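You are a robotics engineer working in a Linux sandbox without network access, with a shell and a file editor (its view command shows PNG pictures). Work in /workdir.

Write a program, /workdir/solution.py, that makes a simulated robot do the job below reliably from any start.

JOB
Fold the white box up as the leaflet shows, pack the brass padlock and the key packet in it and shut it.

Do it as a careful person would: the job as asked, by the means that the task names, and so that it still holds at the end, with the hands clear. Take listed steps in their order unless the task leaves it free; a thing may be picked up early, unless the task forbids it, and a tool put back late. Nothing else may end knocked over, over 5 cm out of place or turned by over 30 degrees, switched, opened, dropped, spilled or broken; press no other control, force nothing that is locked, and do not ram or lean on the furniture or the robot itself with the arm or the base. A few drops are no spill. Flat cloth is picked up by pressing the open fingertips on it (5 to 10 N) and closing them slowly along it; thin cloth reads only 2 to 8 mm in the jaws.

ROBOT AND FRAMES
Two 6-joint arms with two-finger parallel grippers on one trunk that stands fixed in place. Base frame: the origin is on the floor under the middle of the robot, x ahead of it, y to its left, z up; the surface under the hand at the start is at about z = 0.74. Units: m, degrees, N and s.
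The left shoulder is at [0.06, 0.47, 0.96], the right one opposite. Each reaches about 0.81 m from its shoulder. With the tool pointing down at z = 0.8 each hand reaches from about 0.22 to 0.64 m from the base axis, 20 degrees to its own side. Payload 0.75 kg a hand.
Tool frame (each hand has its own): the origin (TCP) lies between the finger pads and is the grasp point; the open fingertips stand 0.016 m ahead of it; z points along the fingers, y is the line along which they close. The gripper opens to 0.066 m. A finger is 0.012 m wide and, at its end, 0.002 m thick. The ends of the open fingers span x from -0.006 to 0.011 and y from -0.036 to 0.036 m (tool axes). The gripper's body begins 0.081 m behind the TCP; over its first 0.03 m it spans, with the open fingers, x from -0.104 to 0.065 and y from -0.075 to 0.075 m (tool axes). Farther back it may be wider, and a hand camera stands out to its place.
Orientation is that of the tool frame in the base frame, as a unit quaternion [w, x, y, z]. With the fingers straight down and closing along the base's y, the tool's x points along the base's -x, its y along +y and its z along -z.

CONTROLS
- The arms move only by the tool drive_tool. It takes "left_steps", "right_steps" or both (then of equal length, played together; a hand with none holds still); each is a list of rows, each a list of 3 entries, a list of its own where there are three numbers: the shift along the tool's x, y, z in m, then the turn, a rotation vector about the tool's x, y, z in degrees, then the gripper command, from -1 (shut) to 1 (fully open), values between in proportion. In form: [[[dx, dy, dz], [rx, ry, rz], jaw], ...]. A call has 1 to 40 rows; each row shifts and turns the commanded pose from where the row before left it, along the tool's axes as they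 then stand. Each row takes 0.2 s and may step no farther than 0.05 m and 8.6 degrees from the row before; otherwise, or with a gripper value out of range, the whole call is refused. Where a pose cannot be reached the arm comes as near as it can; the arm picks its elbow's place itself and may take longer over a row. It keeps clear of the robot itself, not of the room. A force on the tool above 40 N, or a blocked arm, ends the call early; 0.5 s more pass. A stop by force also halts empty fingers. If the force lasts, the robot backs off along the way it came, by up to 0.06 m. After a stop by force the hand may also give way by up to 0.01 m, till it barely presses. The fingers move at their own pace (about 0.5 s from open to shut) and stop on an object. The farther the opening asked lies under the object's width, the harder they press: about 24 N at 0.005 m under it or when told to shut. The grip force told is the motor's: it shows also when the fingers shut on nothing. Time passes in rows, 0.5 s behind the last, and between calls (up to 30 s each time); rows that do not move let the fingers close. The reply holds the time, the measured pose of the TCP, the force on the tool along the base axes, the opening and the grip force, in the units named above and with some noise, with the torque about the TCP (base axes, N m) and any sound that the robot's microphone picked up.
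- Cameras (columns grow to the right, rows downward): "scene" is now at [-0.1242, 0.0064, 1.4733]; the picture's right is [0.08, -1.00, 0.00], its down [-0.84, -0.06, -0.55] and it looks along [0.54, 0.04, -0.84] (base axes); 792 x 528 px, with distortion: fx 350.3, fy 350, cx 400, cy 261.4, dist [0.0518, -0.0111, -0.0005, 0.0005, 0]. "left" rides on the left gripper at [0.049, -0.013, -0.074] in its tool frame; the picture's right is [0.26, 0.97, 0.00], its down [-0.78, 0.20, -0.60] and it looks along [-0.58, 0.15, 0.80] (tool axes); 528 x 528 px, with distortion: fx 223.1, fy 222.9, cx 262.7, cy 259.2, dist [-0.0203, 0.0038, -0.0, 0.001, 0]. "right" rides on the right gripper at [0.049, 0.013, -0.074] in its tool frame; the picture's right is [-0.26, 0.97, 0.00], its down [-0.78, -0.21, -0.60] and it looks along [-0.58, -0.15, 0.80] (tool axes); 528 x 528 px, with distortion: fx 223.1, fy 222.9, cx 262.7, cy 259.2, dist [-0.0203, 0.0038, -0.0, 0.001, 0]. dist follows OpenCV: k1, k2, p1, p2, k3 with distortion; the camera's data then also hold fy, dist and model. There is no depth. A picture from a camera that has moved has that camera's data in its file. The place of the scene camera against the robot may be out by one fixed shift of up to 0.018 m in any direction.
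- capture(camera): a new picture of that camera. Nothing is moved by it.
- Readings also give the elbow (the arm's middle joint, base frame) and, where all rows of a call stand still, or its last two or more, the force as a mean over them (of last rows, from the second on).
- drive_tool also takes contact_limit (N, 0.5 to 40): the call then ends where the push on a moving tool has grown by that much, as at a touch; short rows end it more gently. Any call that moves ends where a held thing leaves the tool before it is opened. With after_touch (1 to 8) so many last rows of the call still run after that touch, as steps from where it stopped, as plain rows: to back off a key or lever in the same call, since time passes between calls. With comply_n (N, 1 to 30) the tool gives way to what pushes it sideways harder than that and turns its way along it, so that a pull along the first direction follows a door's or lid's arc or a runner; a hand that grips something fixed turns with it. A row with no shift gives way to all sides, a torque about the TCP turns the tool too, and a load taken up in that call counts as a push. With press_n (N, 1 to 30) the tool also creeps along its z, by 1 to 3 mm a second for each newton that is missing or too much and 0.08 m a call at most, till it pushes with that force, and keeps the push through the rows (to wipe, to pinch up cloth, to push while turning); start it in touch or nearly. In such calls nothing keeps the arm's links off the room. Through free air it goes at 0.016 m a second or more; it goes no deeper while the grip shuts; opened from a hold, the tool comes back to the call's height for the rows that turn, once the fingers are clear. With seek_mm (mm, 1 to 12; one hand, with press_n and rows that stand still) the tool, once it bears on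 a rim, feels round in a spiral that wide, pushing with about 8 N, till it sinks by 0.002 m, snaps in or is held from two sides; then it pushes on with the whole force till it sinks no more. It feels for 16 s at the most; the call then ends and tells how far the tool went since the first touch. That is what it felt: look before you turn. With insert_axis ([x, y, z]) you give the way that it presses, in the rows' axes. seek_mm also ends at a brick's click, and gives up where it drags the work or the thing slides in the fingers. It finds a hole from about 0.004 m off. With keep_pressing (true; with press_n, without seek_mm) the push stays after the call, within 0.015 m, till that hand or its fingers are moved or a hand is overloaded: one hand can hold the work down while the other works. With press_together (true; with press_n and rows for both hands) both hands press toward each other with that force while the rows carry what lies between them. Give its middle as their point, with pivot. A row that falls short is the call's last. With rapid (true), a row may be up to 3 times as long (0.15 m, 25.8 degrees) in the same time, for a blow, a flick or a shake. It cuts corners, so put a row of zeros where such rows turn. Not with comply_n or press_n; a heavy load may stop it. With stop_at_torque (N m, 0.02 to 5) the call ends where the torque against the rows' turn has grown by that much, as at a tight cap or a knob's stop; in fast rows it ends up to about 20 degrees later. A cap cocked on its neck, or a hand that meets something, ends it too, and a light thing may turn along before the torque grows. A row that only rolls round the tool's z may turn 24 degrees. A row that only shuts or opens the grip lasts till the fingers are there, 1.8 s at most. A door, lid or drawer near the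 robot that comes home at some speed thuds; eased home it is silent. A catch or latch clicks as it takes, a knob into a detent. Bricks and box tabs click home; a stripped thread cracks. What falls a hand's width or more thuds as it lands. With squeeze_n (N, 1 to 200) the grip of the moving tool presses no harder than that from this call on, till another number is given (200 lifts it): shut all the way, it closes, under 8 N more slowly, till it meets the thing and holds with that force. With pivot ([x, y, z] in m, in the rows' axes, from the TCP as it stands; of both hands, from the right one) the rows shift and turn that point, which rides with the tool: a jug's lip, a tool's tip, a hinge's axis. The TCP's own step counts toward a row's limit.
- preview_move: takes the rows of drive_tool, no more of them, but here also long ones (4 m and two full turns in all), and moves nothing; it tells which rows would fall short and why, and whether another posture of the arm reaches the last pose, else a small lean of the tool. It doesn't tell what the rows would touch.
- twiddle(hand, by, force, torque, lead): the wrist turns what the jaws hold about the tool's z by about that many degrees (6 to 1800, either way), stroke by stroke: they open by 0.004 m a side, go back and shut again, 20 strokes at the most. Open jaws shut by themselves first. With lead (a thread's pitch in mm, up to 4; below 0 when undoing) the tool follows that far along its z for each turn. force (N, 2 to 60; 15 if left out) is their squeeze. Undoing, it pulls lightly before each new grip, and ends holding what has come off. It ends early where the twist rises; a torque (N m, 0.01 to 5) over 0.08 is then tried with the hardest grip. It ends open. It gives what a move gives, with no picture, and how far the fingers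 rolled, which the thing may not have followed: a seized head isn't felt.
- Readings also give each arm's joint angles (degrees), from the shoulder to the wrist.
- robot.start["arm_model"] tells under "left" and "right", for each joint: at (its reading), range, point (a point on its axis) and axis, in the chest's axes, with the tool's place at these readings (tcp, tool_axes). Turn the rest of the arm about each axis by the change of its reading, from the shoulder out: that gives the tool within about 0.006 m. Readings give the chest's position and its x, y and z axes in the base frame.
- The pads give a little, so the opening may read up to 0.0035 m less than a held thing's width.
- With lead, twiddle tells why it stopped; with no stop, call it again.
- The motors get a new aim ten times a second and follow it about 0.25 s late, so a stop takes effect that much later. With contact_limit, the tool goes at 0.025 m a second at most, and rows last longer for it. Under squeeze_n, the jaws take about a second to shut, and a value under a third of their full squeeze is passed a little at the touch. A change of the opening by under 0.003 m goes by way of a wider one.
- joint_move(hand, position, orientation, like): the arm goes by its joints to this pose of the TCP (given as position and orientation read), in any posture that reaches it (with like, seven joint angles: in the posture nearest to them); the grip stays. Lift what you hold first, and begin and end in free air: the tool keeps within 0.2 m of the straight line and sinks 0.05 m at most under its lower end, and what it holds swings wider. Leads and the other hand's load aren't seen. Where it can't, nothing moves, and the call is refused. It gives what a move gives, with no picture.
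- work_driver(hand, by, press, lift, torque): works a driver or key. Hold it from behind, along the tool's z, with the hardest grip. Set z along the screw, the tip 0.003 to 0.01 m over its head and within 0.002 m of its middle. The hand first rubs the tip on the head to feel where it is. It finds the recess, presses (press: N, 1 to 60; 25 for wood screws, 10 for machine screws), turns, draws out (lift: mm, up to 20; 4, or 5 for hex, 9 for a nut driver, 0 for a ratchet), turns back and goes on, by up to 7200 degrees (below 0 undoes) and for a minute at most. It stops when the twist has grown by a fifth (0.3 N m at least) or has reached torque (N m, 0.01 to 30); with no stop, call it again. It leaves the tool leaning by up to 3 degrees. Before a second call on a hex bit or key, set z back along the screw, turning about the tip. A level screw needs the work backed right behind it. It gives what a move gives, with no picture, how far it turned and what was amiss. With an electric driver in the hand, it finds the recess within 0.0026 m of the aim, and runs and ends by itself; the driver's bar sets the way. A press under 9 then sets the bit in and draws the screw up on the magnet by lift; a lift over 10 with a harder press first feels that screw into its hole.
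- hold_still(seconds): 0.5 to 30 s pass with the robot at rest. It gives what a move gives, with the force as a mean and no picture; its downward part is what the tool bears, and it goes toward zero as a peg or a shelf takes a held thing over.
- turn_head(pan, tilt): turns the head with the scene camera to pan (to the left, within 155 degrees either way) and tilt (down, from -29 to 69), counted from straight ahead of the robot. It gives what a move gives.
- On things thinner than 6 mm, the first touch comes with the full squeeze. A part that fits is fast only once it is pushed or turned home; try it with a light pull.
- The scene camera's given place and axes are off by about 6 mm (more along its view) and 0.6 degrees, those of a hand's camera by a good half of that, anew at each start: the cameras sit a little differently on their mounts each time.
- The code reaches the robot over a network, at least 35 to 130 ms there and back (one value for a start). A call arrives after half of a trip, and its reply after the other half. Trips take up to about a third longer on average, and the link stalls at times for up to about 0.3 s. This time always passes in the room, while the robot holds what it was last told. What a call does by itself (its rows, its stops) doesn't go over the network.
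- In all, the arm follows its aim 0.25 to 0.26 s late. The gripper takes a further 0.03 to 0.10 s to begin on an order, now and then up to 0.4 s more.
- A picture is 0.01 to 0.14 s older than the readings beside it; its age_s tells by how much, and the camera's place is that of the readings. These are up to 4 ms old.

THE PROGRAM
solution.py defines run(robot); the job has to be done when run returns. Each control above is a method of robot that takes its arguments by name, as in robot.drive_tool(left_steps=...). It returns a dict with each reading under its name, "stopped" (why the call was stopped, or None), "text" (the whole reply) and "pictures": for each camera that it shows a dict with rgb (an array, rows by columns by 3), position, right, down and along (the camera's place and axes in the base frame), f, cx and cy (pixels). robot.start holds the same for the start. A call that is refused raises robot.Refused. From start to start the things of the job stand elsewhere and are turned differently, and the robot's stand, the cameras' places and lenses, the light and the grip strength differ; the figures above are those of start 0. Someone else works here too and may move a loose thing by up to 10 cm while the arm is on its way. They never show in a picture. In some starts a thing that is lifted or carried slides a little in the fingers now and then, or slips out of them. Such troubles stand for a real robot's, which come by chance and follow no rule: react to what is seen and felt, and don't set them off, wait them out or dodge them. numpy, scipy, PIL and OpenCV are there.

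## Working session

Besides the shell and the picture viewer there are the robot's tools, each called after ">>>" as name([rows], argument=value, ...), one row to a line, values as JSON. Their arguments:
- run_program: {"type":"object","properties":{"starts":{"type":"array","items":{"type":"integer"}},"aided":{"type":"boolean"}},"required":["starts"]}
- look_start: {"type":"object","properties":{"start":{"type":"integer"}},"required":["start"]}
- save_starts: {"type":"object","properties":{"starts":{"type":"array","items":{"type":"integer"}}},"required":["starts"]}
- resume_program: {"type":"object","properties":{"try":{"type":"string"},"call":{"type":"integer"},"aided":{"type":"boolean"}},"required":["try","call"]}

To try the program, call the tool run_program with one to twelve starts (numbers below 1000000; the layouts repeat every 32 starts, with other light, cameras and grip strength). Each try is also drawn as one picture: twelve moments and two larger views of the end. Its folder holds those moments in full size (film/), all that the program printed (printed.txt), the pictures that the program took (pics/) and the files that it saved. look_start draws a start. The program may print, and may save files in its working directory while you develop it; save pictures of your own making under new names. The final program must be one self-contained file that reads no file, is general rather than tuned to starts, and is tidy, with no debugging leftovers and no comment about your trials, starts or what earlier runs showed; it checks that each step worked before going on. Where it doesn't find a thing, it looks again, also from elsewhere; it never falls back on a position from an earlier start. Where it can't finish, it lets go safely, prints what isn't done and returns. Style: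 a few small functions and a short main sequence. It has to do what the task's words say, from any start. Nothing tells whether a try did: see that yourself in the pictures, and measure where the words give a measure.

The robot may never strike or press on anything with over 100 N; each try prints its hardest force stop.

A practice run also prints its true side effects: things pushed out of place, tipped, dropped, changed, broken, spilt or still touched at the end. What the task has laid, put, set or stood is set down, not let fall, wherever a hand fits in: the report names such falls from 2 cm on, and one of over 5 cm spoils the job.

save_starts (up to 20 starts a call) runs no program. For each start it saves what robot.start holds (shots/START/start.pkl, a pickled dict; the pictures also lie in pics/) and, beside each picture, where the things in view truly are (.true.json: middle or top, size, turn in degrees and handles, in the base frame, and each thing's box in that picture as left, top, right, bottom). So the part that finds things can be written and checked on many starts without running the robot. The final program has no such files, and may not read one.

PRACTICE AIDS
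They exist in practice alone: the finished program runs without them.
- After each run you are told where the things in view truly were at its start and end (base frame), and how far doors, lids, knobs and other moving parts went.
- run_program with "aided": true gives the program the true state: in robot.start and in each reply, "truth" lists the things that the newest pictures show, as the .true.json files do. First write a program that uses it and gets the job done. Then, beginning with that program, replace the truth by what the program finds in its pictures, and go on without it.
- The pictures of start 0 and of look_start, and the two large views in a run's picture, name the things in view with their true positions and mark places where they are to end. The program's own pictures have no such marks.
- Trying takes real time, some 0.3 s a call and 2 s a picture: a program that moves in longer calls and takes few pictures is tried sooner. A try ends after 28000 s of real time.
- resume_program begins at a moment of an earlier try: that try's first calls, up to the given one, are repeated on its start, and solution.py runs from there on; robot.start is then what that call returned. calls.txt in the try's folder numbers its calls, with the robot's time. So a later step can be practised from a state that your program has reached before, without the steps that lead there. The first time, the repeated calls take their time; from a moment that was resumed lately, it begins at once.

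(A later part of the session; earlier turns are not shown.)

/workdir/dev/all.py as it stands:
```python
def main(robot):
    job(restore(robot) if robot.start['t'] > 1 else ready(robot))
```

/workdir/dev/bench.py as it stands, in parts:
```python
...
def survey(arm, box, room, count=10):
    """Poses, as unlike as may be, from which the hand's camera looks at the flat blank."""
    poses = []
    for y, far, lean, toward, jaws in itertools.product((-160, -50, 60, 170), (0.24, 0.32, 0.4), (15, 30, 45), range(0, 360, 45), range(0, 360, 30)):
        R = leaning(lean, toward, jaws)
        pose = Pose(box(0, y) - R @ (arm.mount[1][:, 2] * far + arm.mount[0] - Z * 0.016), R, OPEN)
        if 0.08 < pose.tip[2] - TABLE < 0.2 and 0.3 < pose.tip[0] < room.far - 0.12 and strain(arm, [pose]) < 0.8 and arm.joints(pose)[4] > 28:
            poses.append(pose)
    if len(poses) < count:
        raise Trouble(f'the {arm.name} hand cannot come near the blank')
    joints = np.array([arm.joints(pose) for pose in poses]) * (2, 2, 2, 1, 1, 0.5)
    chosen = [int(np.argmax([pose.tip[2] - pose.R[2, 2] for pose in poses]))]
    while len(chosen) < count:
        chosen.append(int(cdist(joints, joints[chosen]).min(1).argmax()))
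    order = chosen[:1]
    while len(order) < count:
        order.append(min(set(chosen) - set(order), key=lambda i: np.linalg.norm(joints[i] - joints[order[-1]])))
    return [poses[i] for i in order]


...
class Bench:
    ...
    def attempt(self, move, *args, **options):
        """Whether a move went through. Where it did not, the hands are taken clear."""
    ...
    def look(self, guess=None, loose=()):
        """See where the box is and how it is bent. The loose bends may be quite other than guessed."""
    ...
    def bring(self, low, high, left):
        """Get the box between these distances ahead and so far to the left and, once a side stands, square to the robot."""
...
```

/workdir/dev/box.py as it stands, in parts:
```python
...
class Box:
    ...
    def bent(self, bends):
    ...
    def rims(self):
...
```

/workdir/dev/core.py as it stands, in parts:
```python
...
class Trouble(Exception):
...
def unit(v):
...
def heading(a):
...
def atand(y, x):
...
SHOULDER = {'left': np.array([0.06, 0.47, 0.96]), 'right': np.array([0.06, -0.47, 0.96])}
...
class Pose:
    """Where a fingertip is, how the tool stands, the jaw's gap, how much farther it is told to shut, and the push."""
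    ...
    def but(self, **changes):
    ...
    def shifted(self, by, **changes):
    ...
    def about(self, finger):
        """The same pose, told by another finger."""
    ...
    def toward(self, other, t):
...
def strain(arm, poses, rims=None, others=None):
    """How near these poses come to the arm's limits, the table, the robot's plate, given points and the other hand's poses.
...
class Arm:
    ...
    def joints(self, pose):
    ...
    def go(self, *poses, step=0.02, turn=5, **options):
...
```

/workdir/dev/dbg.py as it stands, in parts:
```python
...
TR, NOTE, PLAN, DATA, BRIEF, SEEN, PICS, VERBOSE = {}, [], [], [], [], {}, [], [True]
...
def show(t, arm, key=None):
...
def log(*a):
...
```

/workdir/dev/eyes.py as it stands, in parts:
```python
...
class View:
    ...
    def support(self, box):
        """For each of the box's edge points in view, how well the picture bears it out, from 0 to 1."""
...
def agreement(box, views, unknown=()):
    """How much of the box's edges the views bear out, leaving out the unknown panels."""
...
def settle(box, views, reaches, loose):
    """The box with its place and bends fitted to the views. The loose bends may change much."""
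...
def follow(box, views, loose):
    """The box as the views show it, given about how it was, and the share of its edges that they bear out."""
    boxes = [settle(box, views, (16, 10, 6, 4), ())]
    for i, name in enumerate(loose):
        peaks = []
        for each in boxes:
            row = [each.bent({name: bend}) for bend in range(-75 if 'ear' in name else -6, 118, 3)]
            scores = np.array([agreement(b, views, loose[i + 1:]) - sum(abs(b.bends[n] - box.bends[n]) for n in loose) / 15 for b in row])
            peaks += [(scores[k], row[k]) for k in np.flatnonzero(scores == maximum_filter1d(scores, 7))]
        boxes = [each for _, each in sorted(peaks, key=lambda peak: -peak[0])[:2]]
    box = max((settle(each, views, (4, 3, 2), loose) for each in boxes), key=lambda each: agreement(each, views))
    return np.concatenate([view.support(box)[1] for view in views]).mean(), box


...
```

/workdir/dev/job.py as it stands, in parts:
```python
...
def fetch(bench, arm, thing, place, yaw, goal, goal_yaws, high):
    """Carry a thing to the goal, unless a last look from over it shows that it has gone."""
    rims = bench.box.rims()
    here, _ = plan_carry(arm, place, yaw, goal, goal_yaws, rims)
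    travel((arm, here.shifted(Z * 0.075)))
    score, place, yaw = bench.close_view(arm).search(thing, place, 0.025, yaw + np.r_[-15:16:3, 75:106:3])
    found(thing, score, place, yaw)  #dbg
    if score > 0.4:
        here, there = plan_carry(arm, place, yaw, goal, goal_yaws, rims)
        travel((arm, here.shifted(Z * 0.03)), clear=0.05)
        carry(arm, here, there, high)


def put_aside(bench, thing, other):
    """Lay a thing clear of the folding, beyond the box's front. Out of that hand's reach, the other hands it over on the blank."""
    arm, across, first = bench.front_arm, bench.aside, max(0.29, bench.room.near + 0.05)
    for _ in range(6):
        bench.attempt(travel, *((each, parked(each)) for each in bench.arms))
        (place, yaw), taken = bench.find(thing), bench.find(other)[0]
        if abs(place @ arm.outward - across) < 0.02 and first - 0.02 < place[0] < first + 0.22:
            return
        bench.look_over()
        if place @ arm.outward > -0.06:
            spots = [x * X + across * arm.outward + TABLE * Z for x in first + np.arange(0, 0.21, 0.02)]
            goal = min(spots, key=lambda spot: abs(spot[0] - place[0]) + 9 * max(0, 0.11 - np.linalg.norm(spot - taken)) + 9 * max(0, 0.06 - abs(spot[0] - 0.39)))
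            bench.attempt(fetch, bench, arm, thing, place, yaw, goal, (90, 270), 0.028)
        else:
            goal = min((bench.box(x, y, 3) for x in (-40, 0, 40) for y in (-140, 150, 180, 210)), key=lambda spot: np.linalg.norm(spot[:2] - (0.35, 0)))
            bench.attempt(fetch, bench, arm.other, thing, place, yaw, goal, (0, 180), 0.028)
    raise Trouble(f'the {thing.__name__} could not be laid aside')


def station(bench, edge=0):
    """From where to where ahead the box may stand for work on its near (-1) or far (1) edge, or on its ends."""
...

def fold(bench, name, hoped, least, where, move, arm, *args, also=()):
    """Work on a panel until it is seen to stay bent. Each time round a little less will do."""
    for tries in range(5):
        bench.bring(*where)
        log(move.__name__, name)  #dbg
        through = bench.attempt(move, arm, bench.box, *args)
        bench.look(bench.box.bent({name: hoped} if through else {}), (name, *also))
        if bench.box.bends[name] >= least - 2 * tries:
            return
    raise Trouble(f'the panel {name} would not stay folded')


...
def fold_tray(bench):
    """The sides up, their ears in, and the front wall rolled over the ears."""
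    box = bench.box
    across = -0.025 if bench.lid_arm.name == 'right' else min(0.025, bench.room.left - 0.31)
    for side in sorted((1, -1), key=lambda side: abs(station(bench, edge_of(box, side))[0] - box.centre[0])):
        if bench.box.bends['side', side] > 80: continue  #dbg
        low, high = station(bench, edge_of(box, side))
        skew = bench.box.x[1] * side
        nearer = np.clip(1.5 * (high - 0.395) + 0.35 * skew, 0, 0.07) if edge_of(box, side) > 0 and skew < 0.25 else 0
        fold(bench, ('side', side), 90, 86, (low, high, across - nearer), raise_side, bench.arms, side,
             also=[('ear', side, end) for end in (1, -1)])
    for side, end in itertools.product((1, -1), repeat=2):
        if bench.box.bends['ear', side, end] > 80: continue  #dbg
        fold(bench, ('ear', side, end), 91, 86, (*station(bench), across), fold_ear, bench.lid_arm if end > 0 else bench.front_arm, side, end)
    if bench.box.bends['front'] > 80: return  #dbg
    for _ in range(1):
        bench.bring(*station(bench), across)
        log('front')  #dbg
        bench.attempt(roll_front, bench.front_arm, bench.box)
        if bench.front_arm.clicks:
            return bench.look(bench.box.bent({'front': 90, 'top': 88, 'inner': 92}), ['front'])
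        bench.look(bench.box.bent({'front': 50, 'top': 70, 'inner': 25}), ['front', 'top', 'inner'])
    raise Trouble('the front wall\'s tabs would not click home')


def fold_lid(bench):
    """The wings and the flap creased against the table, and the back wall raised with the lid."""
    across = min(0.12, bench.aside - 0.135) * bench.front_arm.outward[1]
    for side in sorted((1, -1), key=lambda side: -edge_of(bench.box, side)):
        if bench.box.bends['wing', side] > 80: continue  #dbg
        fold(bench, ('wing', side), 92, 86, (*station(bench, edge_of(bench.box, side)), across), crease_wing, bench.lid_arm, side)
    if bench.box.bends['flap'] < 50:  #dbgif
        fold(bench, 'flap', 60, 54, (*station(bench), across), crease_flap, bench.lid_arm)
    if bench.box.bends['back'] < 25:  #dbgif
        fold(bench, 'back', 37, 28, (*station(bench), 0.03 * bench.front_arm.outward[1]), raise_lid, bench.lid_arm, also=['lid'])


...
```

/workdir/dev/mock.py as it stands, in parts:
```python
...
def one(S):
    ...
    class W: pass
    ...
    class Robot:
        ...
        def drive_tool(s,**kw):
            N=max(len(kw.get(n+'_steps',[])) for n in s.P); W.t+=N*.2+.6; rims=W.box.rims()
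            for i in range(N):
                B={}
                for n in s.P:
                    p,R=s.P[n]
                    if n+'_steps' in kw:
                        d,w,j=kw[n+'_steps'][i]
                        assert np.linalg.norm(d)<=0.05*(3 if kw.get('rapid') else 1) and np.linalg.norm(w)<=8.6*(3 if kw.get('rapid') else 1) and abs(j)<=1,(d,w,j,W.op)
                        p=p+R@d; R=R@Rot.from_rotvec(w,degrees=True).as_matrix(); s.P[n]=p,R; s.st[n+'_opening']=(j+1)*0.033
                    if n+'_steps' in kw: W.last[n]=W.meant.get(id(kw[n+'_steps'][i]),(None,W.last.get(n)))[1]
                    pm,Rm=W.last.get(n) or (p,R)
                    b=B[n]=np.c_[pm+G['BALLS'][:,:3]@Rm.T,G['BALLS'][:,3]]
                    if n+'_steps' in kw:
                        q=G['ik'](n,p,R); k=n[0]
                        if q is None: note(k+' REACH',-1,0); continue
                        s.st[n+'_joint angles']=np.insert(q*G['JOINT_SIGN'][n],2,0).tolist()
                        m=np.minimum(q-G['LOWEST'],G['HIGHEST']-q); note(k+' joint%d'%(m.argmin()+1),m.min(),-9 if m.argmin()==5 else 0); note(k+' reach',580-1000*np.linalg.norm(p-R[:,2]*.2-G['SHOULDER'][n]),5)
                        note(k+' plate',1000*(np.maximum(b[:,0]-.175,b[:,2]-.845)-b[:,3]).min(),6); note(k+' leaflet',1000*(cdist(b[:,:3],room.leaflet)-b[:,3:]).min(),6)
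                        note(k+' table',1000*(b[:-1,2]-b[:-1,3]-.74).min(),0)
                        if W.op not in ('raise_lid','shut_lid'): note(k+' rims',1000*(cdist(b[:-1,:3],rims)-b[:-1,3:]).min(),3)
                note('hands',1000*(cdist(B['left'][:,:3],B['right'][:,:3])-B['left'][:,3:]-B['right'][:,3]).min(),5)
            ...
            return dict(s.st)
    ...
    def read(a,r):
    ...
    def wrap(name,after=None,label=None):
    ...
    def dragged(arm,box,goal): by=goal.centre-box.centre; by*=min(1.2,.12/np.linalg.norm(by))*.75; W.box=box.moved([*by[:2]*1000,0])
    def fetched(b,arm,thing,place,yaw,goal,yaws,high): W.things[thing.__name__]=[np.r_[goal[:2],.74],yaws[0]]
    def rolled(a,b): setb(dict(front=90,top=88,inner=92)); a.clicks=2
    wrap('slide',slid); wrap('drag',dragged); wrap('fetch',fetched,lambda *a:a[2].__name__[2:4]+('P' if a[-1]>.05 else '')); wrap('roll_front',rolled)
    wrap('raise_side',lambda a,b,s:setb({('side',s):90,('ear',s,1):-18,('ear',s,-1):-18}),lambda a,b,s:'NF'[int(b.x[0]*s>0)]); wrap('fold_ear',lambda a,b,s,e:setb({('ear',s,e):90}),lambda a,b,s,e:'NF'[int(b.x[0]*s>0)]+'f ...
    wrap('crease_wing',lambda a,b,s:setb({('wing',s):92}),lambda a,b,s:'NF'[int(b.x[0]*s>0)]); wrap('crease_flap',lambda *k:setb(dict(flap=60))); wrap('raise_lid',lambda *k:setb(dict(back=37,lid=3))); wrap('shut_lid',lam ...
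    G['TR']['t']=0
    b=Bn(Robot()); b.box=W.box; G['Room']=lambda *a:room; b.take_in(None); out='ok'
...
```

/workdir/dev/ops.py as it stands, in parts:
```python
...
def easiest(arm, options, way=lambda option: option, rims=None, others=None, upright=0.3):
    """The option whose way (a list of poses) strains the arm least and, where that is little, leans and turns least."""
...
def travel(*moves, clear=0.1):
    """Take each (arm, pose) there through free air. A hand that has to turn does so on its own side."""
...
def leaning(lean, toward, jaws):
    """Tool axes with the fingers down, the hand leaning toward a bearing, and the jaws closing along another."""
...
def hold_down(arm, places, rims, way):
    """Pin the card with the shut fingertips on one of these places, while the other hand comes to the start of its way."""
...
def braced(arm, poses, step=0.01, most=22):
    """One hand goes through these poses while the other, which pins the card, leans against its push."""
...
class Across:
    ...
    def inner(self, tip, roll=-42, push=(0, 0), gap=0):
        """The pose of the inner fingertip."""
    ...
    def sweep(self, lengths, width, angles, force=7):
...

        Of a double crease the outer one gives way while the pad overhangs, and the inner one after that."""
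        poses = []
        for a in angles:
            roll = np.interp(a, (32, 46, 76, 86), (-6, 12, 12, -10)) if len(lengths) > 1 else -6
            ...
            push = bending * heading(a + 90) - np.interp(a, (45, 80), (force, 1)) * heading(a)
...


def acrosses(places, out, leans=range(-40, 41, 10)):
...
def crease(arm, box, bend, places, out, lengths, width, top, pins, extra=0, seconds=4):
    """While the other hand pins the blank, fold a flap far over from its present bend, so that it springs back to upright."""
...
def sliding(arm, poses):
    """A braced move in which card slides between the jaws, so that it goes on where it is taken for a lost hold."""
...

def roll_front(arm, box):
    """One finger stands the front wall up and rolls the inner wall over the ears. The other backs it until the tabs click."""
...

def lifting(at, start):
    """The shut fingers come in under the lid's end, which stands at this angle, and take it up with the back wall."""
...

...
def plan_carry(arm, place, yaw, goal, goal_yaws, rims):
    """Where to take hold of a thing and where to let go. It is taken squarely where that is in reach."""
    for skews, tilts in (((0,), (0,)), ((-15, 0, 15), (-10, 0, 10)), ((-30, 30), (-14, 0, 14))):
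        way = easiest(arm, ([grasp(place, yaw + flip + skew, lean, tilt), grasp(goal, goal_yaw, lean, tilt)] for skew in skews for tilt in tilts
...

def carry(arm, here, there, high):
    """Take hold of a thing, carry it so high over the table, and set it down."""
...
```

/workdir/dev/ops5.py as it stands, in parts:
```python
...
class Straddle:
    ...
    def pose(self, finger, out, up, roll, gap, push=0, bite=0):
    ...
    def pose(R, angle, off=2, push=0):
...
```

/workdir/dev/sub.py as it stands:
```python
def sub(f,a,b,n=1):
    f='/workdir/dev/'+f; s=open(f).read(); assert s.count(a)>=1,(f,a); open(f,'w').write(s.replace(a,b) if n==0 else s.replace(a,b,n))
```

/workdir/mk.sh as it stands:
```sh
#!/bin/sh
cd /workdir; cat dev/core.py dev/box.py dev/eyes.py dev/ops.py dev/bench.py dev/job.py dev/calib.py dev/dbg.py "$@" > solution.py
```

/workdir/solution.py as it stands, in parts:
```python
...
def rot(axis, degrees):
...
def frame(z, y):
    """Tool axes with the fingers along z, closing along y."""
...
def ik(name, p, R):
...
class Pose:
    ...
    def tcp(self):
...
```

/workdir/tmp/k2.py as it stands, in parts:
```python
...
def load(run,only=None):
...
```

```bash
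cd /workdir && python3 - <<'E'
import sys; sys.path.insert(0,'/workdir/dev')
from sub import sub
sub('eyes.py','''    boxes = [settle(box, views, (16, 10, 6, 4), ())]
''','''    def score(each, unknown=()):
        return agreement(each, views, unknown) - sum(abs(each.bends[name] - box.bends[name]) for name in loose) / 15
    boxes = [settle(box, views, (16, 10, 6, 4), ())]
''')
sub('eyes.py','''            scores = np.array([agreement(b, views, loose[i + 1:]) - sum(abs(b.bends[n] - box.bends[n]) for n in loose) / 15 for b in row])
''','''            scores = np.array([score(bent, loose[i + 1:]) for bent in row])
''')
sub('eyes.py','''    box = max((settle(each, views, (4, 3, 2), loose) for each in boxes), key=lambda each: agreement(each, views))
    return np.concatenate([view.support(box)[1] for view in views]).mean(), box
''','''    best = max((settle(each, views, (4, 3, 2), loose) for each in boxes), key=score)
    return np.concatenate([view.support(best)[1] for view in views]).mean(), best
''')
sub('bench.py',"strain(arm, [pose]) < 0.8 and arm.joints(pose)[4] > 28:","strain(arm, [pose]) < 0.8 and roomy(arm.joints(pose)):")
sub('bench.py','''    poses = []
    for y, far''','''    def roomy(q):
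        return q[4] > 28 and abs(q[5]) < 145
    poses = []
    for y, far''')
# fold: hoped bends as a dict
sub('job.py','''def fold(bench, name, hoped, least, where, move, arm, *args, also=()):
    """Work on a panel until it is seen to stay bent. Each time round a little less will do."""
''','''def fold(bench, hoped, least, where, move, arm, *args):
    """Work on the first of these panels until it is seen to stay bent. Each time round a little less will do."""
    name = next(iter(hoped))
''')
sub('job.py',"bench.look(bench.box.bent({name: hoped} if through else {}), (name, *also))","bench.look(bench.box.bent(hoped if through else {}), list(hoped))")
sub('job.py','''        fold(bench, ('side', side), 90, 86, (low, high, across - nearer), raise_side, bench.arms, side,
             also=[('ear', side, end) for end in (1, -1)])''','''        fold(bench, {('side', side): 90, ('ear', side, 1): -25, ('ear', side, -1): -25}, 86, (low, high, across - nearer), raise_side, bench.arms, side)''')
sub('job.py',"('ear', side, end), 91, 86","{('ear', side, end): 91}, 86")
sub('job.py',"('wing', side), 92, 86","{('wing', side): 94}, 86")
sub('job.py',"'flap', 60, 54","{'flap': 60}, 54")
sub('job.py',"'back', 37, 28","{'back': 37, 'lid': 3}, 28")
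sub('job.py',"bench.lid_arm, also=['lid'])","bench.lid_arm)")
sub('job.py','''    for _ in range(1):
        bench.bring(*station(bench), across)
        log('front')  #dbg
        bench.attempt(roll_front, bench.front_arm, bench.box)
        if bench.front_arm.clicks:
            return bench.look(bench.box.bent({'front': 90, 'top': 88, 'inner': 92}), ['front'])
        bench.look(bench.box.bent({'front': 50, 'top': 70, 'inner': 25}), ['front', 'top', 'inner'])
''','''    for _ in range(6):
        bench.bring(*station(bench), across)
        log('front')  #dbg
        bench.attempt(roll_front, bench.front_arm, bench.box)
        bench.look(bench.box.bent({'front': 90, 'top': 88, 'inner': 92}), ['front'])
        if bench.box.bends['front'] > 80 and bench.front_arm.clicks:
            return
        if bench.box.bends['front'] <= 80:
            bench.look(bench.box.bent({'top': 50, 'inner': 20}), ['front', 'top', 'inner'])
''')
sub('job.py','''    here, _ = plan_carry(arm, place, yaw, goal, goal_yaws, rims)
    travel((arm, here.shifted(Z * 0.075)))
''','''    here, _ = plan_carry(arm, place, yaw, goal, goal_yaws, rims)
    if strain(arm, [here]) > 0.85 and np.linalg.norm((place - SHOULDER[arm.name])[:2]) > 0.58:
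        return rake(arm, place)
    travel((arm, here.shifted(Z * 0.075)))
''')
sub('ops.py',", ((-15, 0, 15), (-10, 0, 10)), ((-30, 30), (-14, 0, 14))):",", ((-15, 0, 15), (-10, 0, 10))):")
sub('ops.py','''def carry(arm, here, there, high):''','''def rake(arm, place):
    """Draw a thing that is too far for the jaws toward the shoulder, with the fingertips behind it."""
    to = (SHOULDER[arm.name] - place) * (1, 1, 0)
    bearing, pull = atand(to[1], to[0]), min(0.13, np.linalg.norm(to) - 0.57)
    here, there = easiest(arm, ([Pose(place + unit(to) * far + Z * 0.008, leaning(each, bearing, bearing + jaws), 0.024)
                                 for far, each in ((-0.034, lean), (pull, 18))] for lean in (30, 35, 40, 45, 50, 54) for jaws in (90, 270)))
    travel((arm, here.shifted(Z * 0.025)))
    arm.go(here, there, there.shifted(Z * 0.03 - unit(to) * 0.008), step=0.012)


def carry(arm, here, there, high):''')
s=open('/workdir/dev/ops.py').read(); i=s.index('def roll_front'); j=s.index('def lifting')
s=s[:i]+'''def rolling(at, bend):
    """From this bend on, one finger stands the front wall up and the inner wall goes over the ears, between the jaws."""
    if bend < 20:
        poses = [at.inner((128, 14)), at.inner((122, 3)), at.inner((104, 3), push=(-3, 0))]
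        poses += [at.inner(far * heading(a), -42, 1.8 * heading(a + 90) - pull * heading(a), gap) for a, far, pull, gap in (
            (15, 102, 3, 0), (30, 98, 2, 0), (50, 94, 1, 0), (70, 91, 0, 0), (88, 89, 0, 20), (106, 88, 0, 44))]
        poses += [at.inner((0, 53) + far * heading(a), roll, 4 * heading(a + 90), gap) for a, far, roll, gap in ((135, 40, -38, 56), (152, 43, -30, 52))]
    elif bend <= 80:
        poses = [at(far * heading(bend - 14), -45) for far in (80, 42)]
        poses += [at(44 * heading(a), -45, 4 * heading(a + 90)) for a in np.linspace(bend, 88, 4)] + [at((1.5, 45), -32, (-5, -2), 56)]
    else:
        return [at((8, 70), 0, gap=48), at((6, 45), 0, gap=48), at((1.5, 9), 1, (-3, -3), 43)]
    return poses + [at((1.5, z), roll, push, gap) for z, roll, push, gap in (
        (44, -22, (-5, -2), 47), (42, -11, (-4, -3), 43), (39, -3, (-3, -4), 43), (32, 0, (-3, -5), 43), (9, 1, (-3, -5), 43))]


def seat_tabs(arm, box):
    """The jaws draw the inner wall's tabs to their slots and ease them in, and the fingertips press the wall's top."""
    wide = arm.pose.about(0)
    tight = wide.but(tip=box(0, -68.2, 11), gap=0.01, bite=0.01, push=2 * Z)
    sliding(arm, [wide.but(push=Z * 0)] + [wide.toward(tight, t).but(bite=0.008) for t in (0.25, 0.5, 0.75)] + [tight])
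    arm.go(*[tight] * 6)
    show('tight', arm, ['F', 'T', 'I'])  #dbg
    light = tight.but(gap=0.008, bite=0, push=(0, 0, 0))
    with contextlib.suppress(Slipped):
        arm.go(light, light, light.shifted(-Z * 0.003, push=-3 * Z), *[light.shifted(-Z * 0.007, push=-4 * Z)] * 3, step=0.001)
    show('light', arm, ['F', 'T', 'I'])  #dbg
    free, top = light.but(gap=0.024), light.but(tip=box(0, -66.5, 58), gap=0)
    arm.go(free, free, free.shifted(Z * 0.06), top.shifted(Z * 0.012), top.shifted(Z * 0.012))
    for push in (0, 8, 15, 22):
        if push < 20 or not arm.clicks:
            arm.go(*[top.but(push=-push * Z)] * 2)
    arm.go(top, top.shifted(Z * 0.02))
    show('pressed', arm, ['F', 'T', 'I'])  #dbg


def roll_front(arm, box):
    """Stand the front wall up and lock it, from wherever it has got to, while the other hand pins the floor."""
    bend, pins = box.bends['front'], [box(0, y, 3) for y in (35, 50)]
    poses = easiest(arm, (rolling(at, bend) for at in acrosses([box(0, -71.6, 1.5)], -box.y, (-10, 0, 10))))
    if bend < 20:
        crease(arm, box, 0, [box(0, -124.7, 1.5)], -box.y, [6.8, 51.1], 170, 64, pins, 0, 0.5)
        travel((arm, poses[0]))
    else:
        hold_down(arm.other, pins, box.rims(), poses)
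    show('creased', arm)  #dbg
    braced(arm, poses[1:-3], 0.01, 16) if bend <= 80 else None
    show('over', arm)  #dbg
    if SEEN.pop('fail', 0): raise Trouble('on purpose')  #dbg
    sliding(arm, poses[-3:])
    show('down', arm)  #dbg
    seat_tabs(arm, box)


'''+s[j:]
s=s.replace("    braced(arm, poses[1:-3], 0.01, 16) if bend <= 80 else None\n","    braced(arm, poses[:-3], 0.01, 16)\n").replace("return [at((8, 70), 0, gap=48), at((6, 45), 0, gap=48), at((1.5, 9), 1, (-3, -3), 43)]","return [at((u, z), 1, gap=gap) for u, z, gap in ((8, 70, 48), (8, 50, 48), (5, 30, 46), (3, 9, 43))]")
open('/workdir/dev/ops.py','w').write(s)
sub('mock.py',"-9 if m.argmin()==5 else 0","-2 if m.argmin()==5 else 0")
sub('mock.py',"    def fetched(b,arm,thing,place,yaw,goal,yaws,high): W.things[thing.__name__]=[np.r_[goal[:2],.74],yaws[0]]\n","""    def fetched(b,arm,thing,place,yaw,goal,yaws,high):
        W.things[thing.__name__]=[place+W.raked,yaw] if W.raked is not None else [np.r_[goal[:2],.74],yaws[0]]; W.raked=None
    W.raked=None
    def raked(arm,place): to=(G['SHOULDER'][arm.name]-place)*(1,1,0); W.raked=G['unit'](to)*(min(.13,np.linalg.norm(to)-.57)+.02)
    wrap('rake',raked)
""")
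E
./mk.sh dev/all.py && time OMP_NUM_THREADS=1 python3 dev/mock.py 3 5 11 17 18 19 6 10 23 24 2>&1 | cut -c1-420
```

```text
 3 ok t640  
 5 ok t611  
11 ok t618 rake l joint5 -8 
17 ok t624 rake l joint5 -6; rake l reach -3; rake l leaflet -17 
18 ok t610 rake l joint5 -2 
19 ok t604 fetchdl l joint5 -9 
 6 ok t624 survey l joint5 -1; raise_sideF r reach -13; raise_sideF r joint2 -0; fold_earFb l reach -2; after fold_earFb l reach -2; crease_wingN l joint5 -9; after crease_wingN l joint5 -9 
10 ok t641 fold_earFf r leaflet 2 
23 ok t598  
24 ok t624  
real	1m31.313s
user	2m51.597s
sys	0m0.414s
```

```bash
cd /workdir && python3 - <<'E'
import sys; sys.path.insert(0,'/workdir/dev')
from sub import sub
sub('ops.py','''    travel((arm, here.shifted(Z * 0.025)))
    arm.go(here, there, there.shifted''','''    travel((arm, there.shifted(Z * 0.05)))
    arm.go(here.shifted(Z * 0.04), here, there, there.shifted''')
E
./mk.sh dev/all.py; cat > tmp/r2.py <<'E'
import pickle,sys
exec(open('/workdir/solution.py').read())
ROOMS=pickle.load(open('/workdir/tmp/rooms.pkl','rb'))
class A: name='left'; leaflet=None; pose=Pose(Z,frame(-Z,Y))
for S in (19,4,9,15):
    T=ROOMS[S]['T']; p=np.r_[(T['brass padlock']['centre']+rot(Z,T['brass padlock']['yaw'])@[0,-.016,0])[:2],.74]; yaw=T['brass padlock']['yaw']
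    w=plan_carry(A,p,yaw,np.array([.3,.265,.74]),(90,270),None); print(S,p*1000,yaw,[ik('left',x.tcp(),x.R).round() for x in w],np.degrees(np.arccos(-w[0].R[2,2])),strain(A,w),strain.parts)
E
python3 tmp/r2.py;  OMP_NUM_THREADS=1 python3 dev/mock.py 11 17
```

```text
19 [533.1  64.  740. ] 4.0 [array([-31.,  57.,  64., -43.,  45., -98.]), array([-29.,  39., 103., -18.,  71., -19.])] 36.0 0.6703104094485248 [ 0.7  0.5  0.4  0.4 -2.1]
4 [262.2 107.2 740. ] -80.0 [array([-60.,  33., 104.,   0.,  43., -70.]), array([-40.,  21., 128.,   0.,  31., -40.])] 0.0 0.43242388329088677 [-0.5  0.2  0.1 -0.1  0.4]
9 [368.1 176.4 740. ] -126.0 [array([-44.,  34., 101.,   0.,  45.,  -8.]), array([-40.,  21., 128.,   0.,  31., -40.])] 0.0 0.24528769980193432 [-0.4  0.2  0.2 -0.1 -0.5]
15 [305.2 348.1 740. ] 161.0 [array([-26.,  17., 138.,   0.,  26., -97.]), array([-40.,  21., 128.,   0.,  31., -40.])] 0.0 0.44914043863693476 [-1.4  0.5  0.3 -0.1 -0.4]
11 ok t619  
17 ok t624 rake l leaflet -16; rake l reach -3 
```

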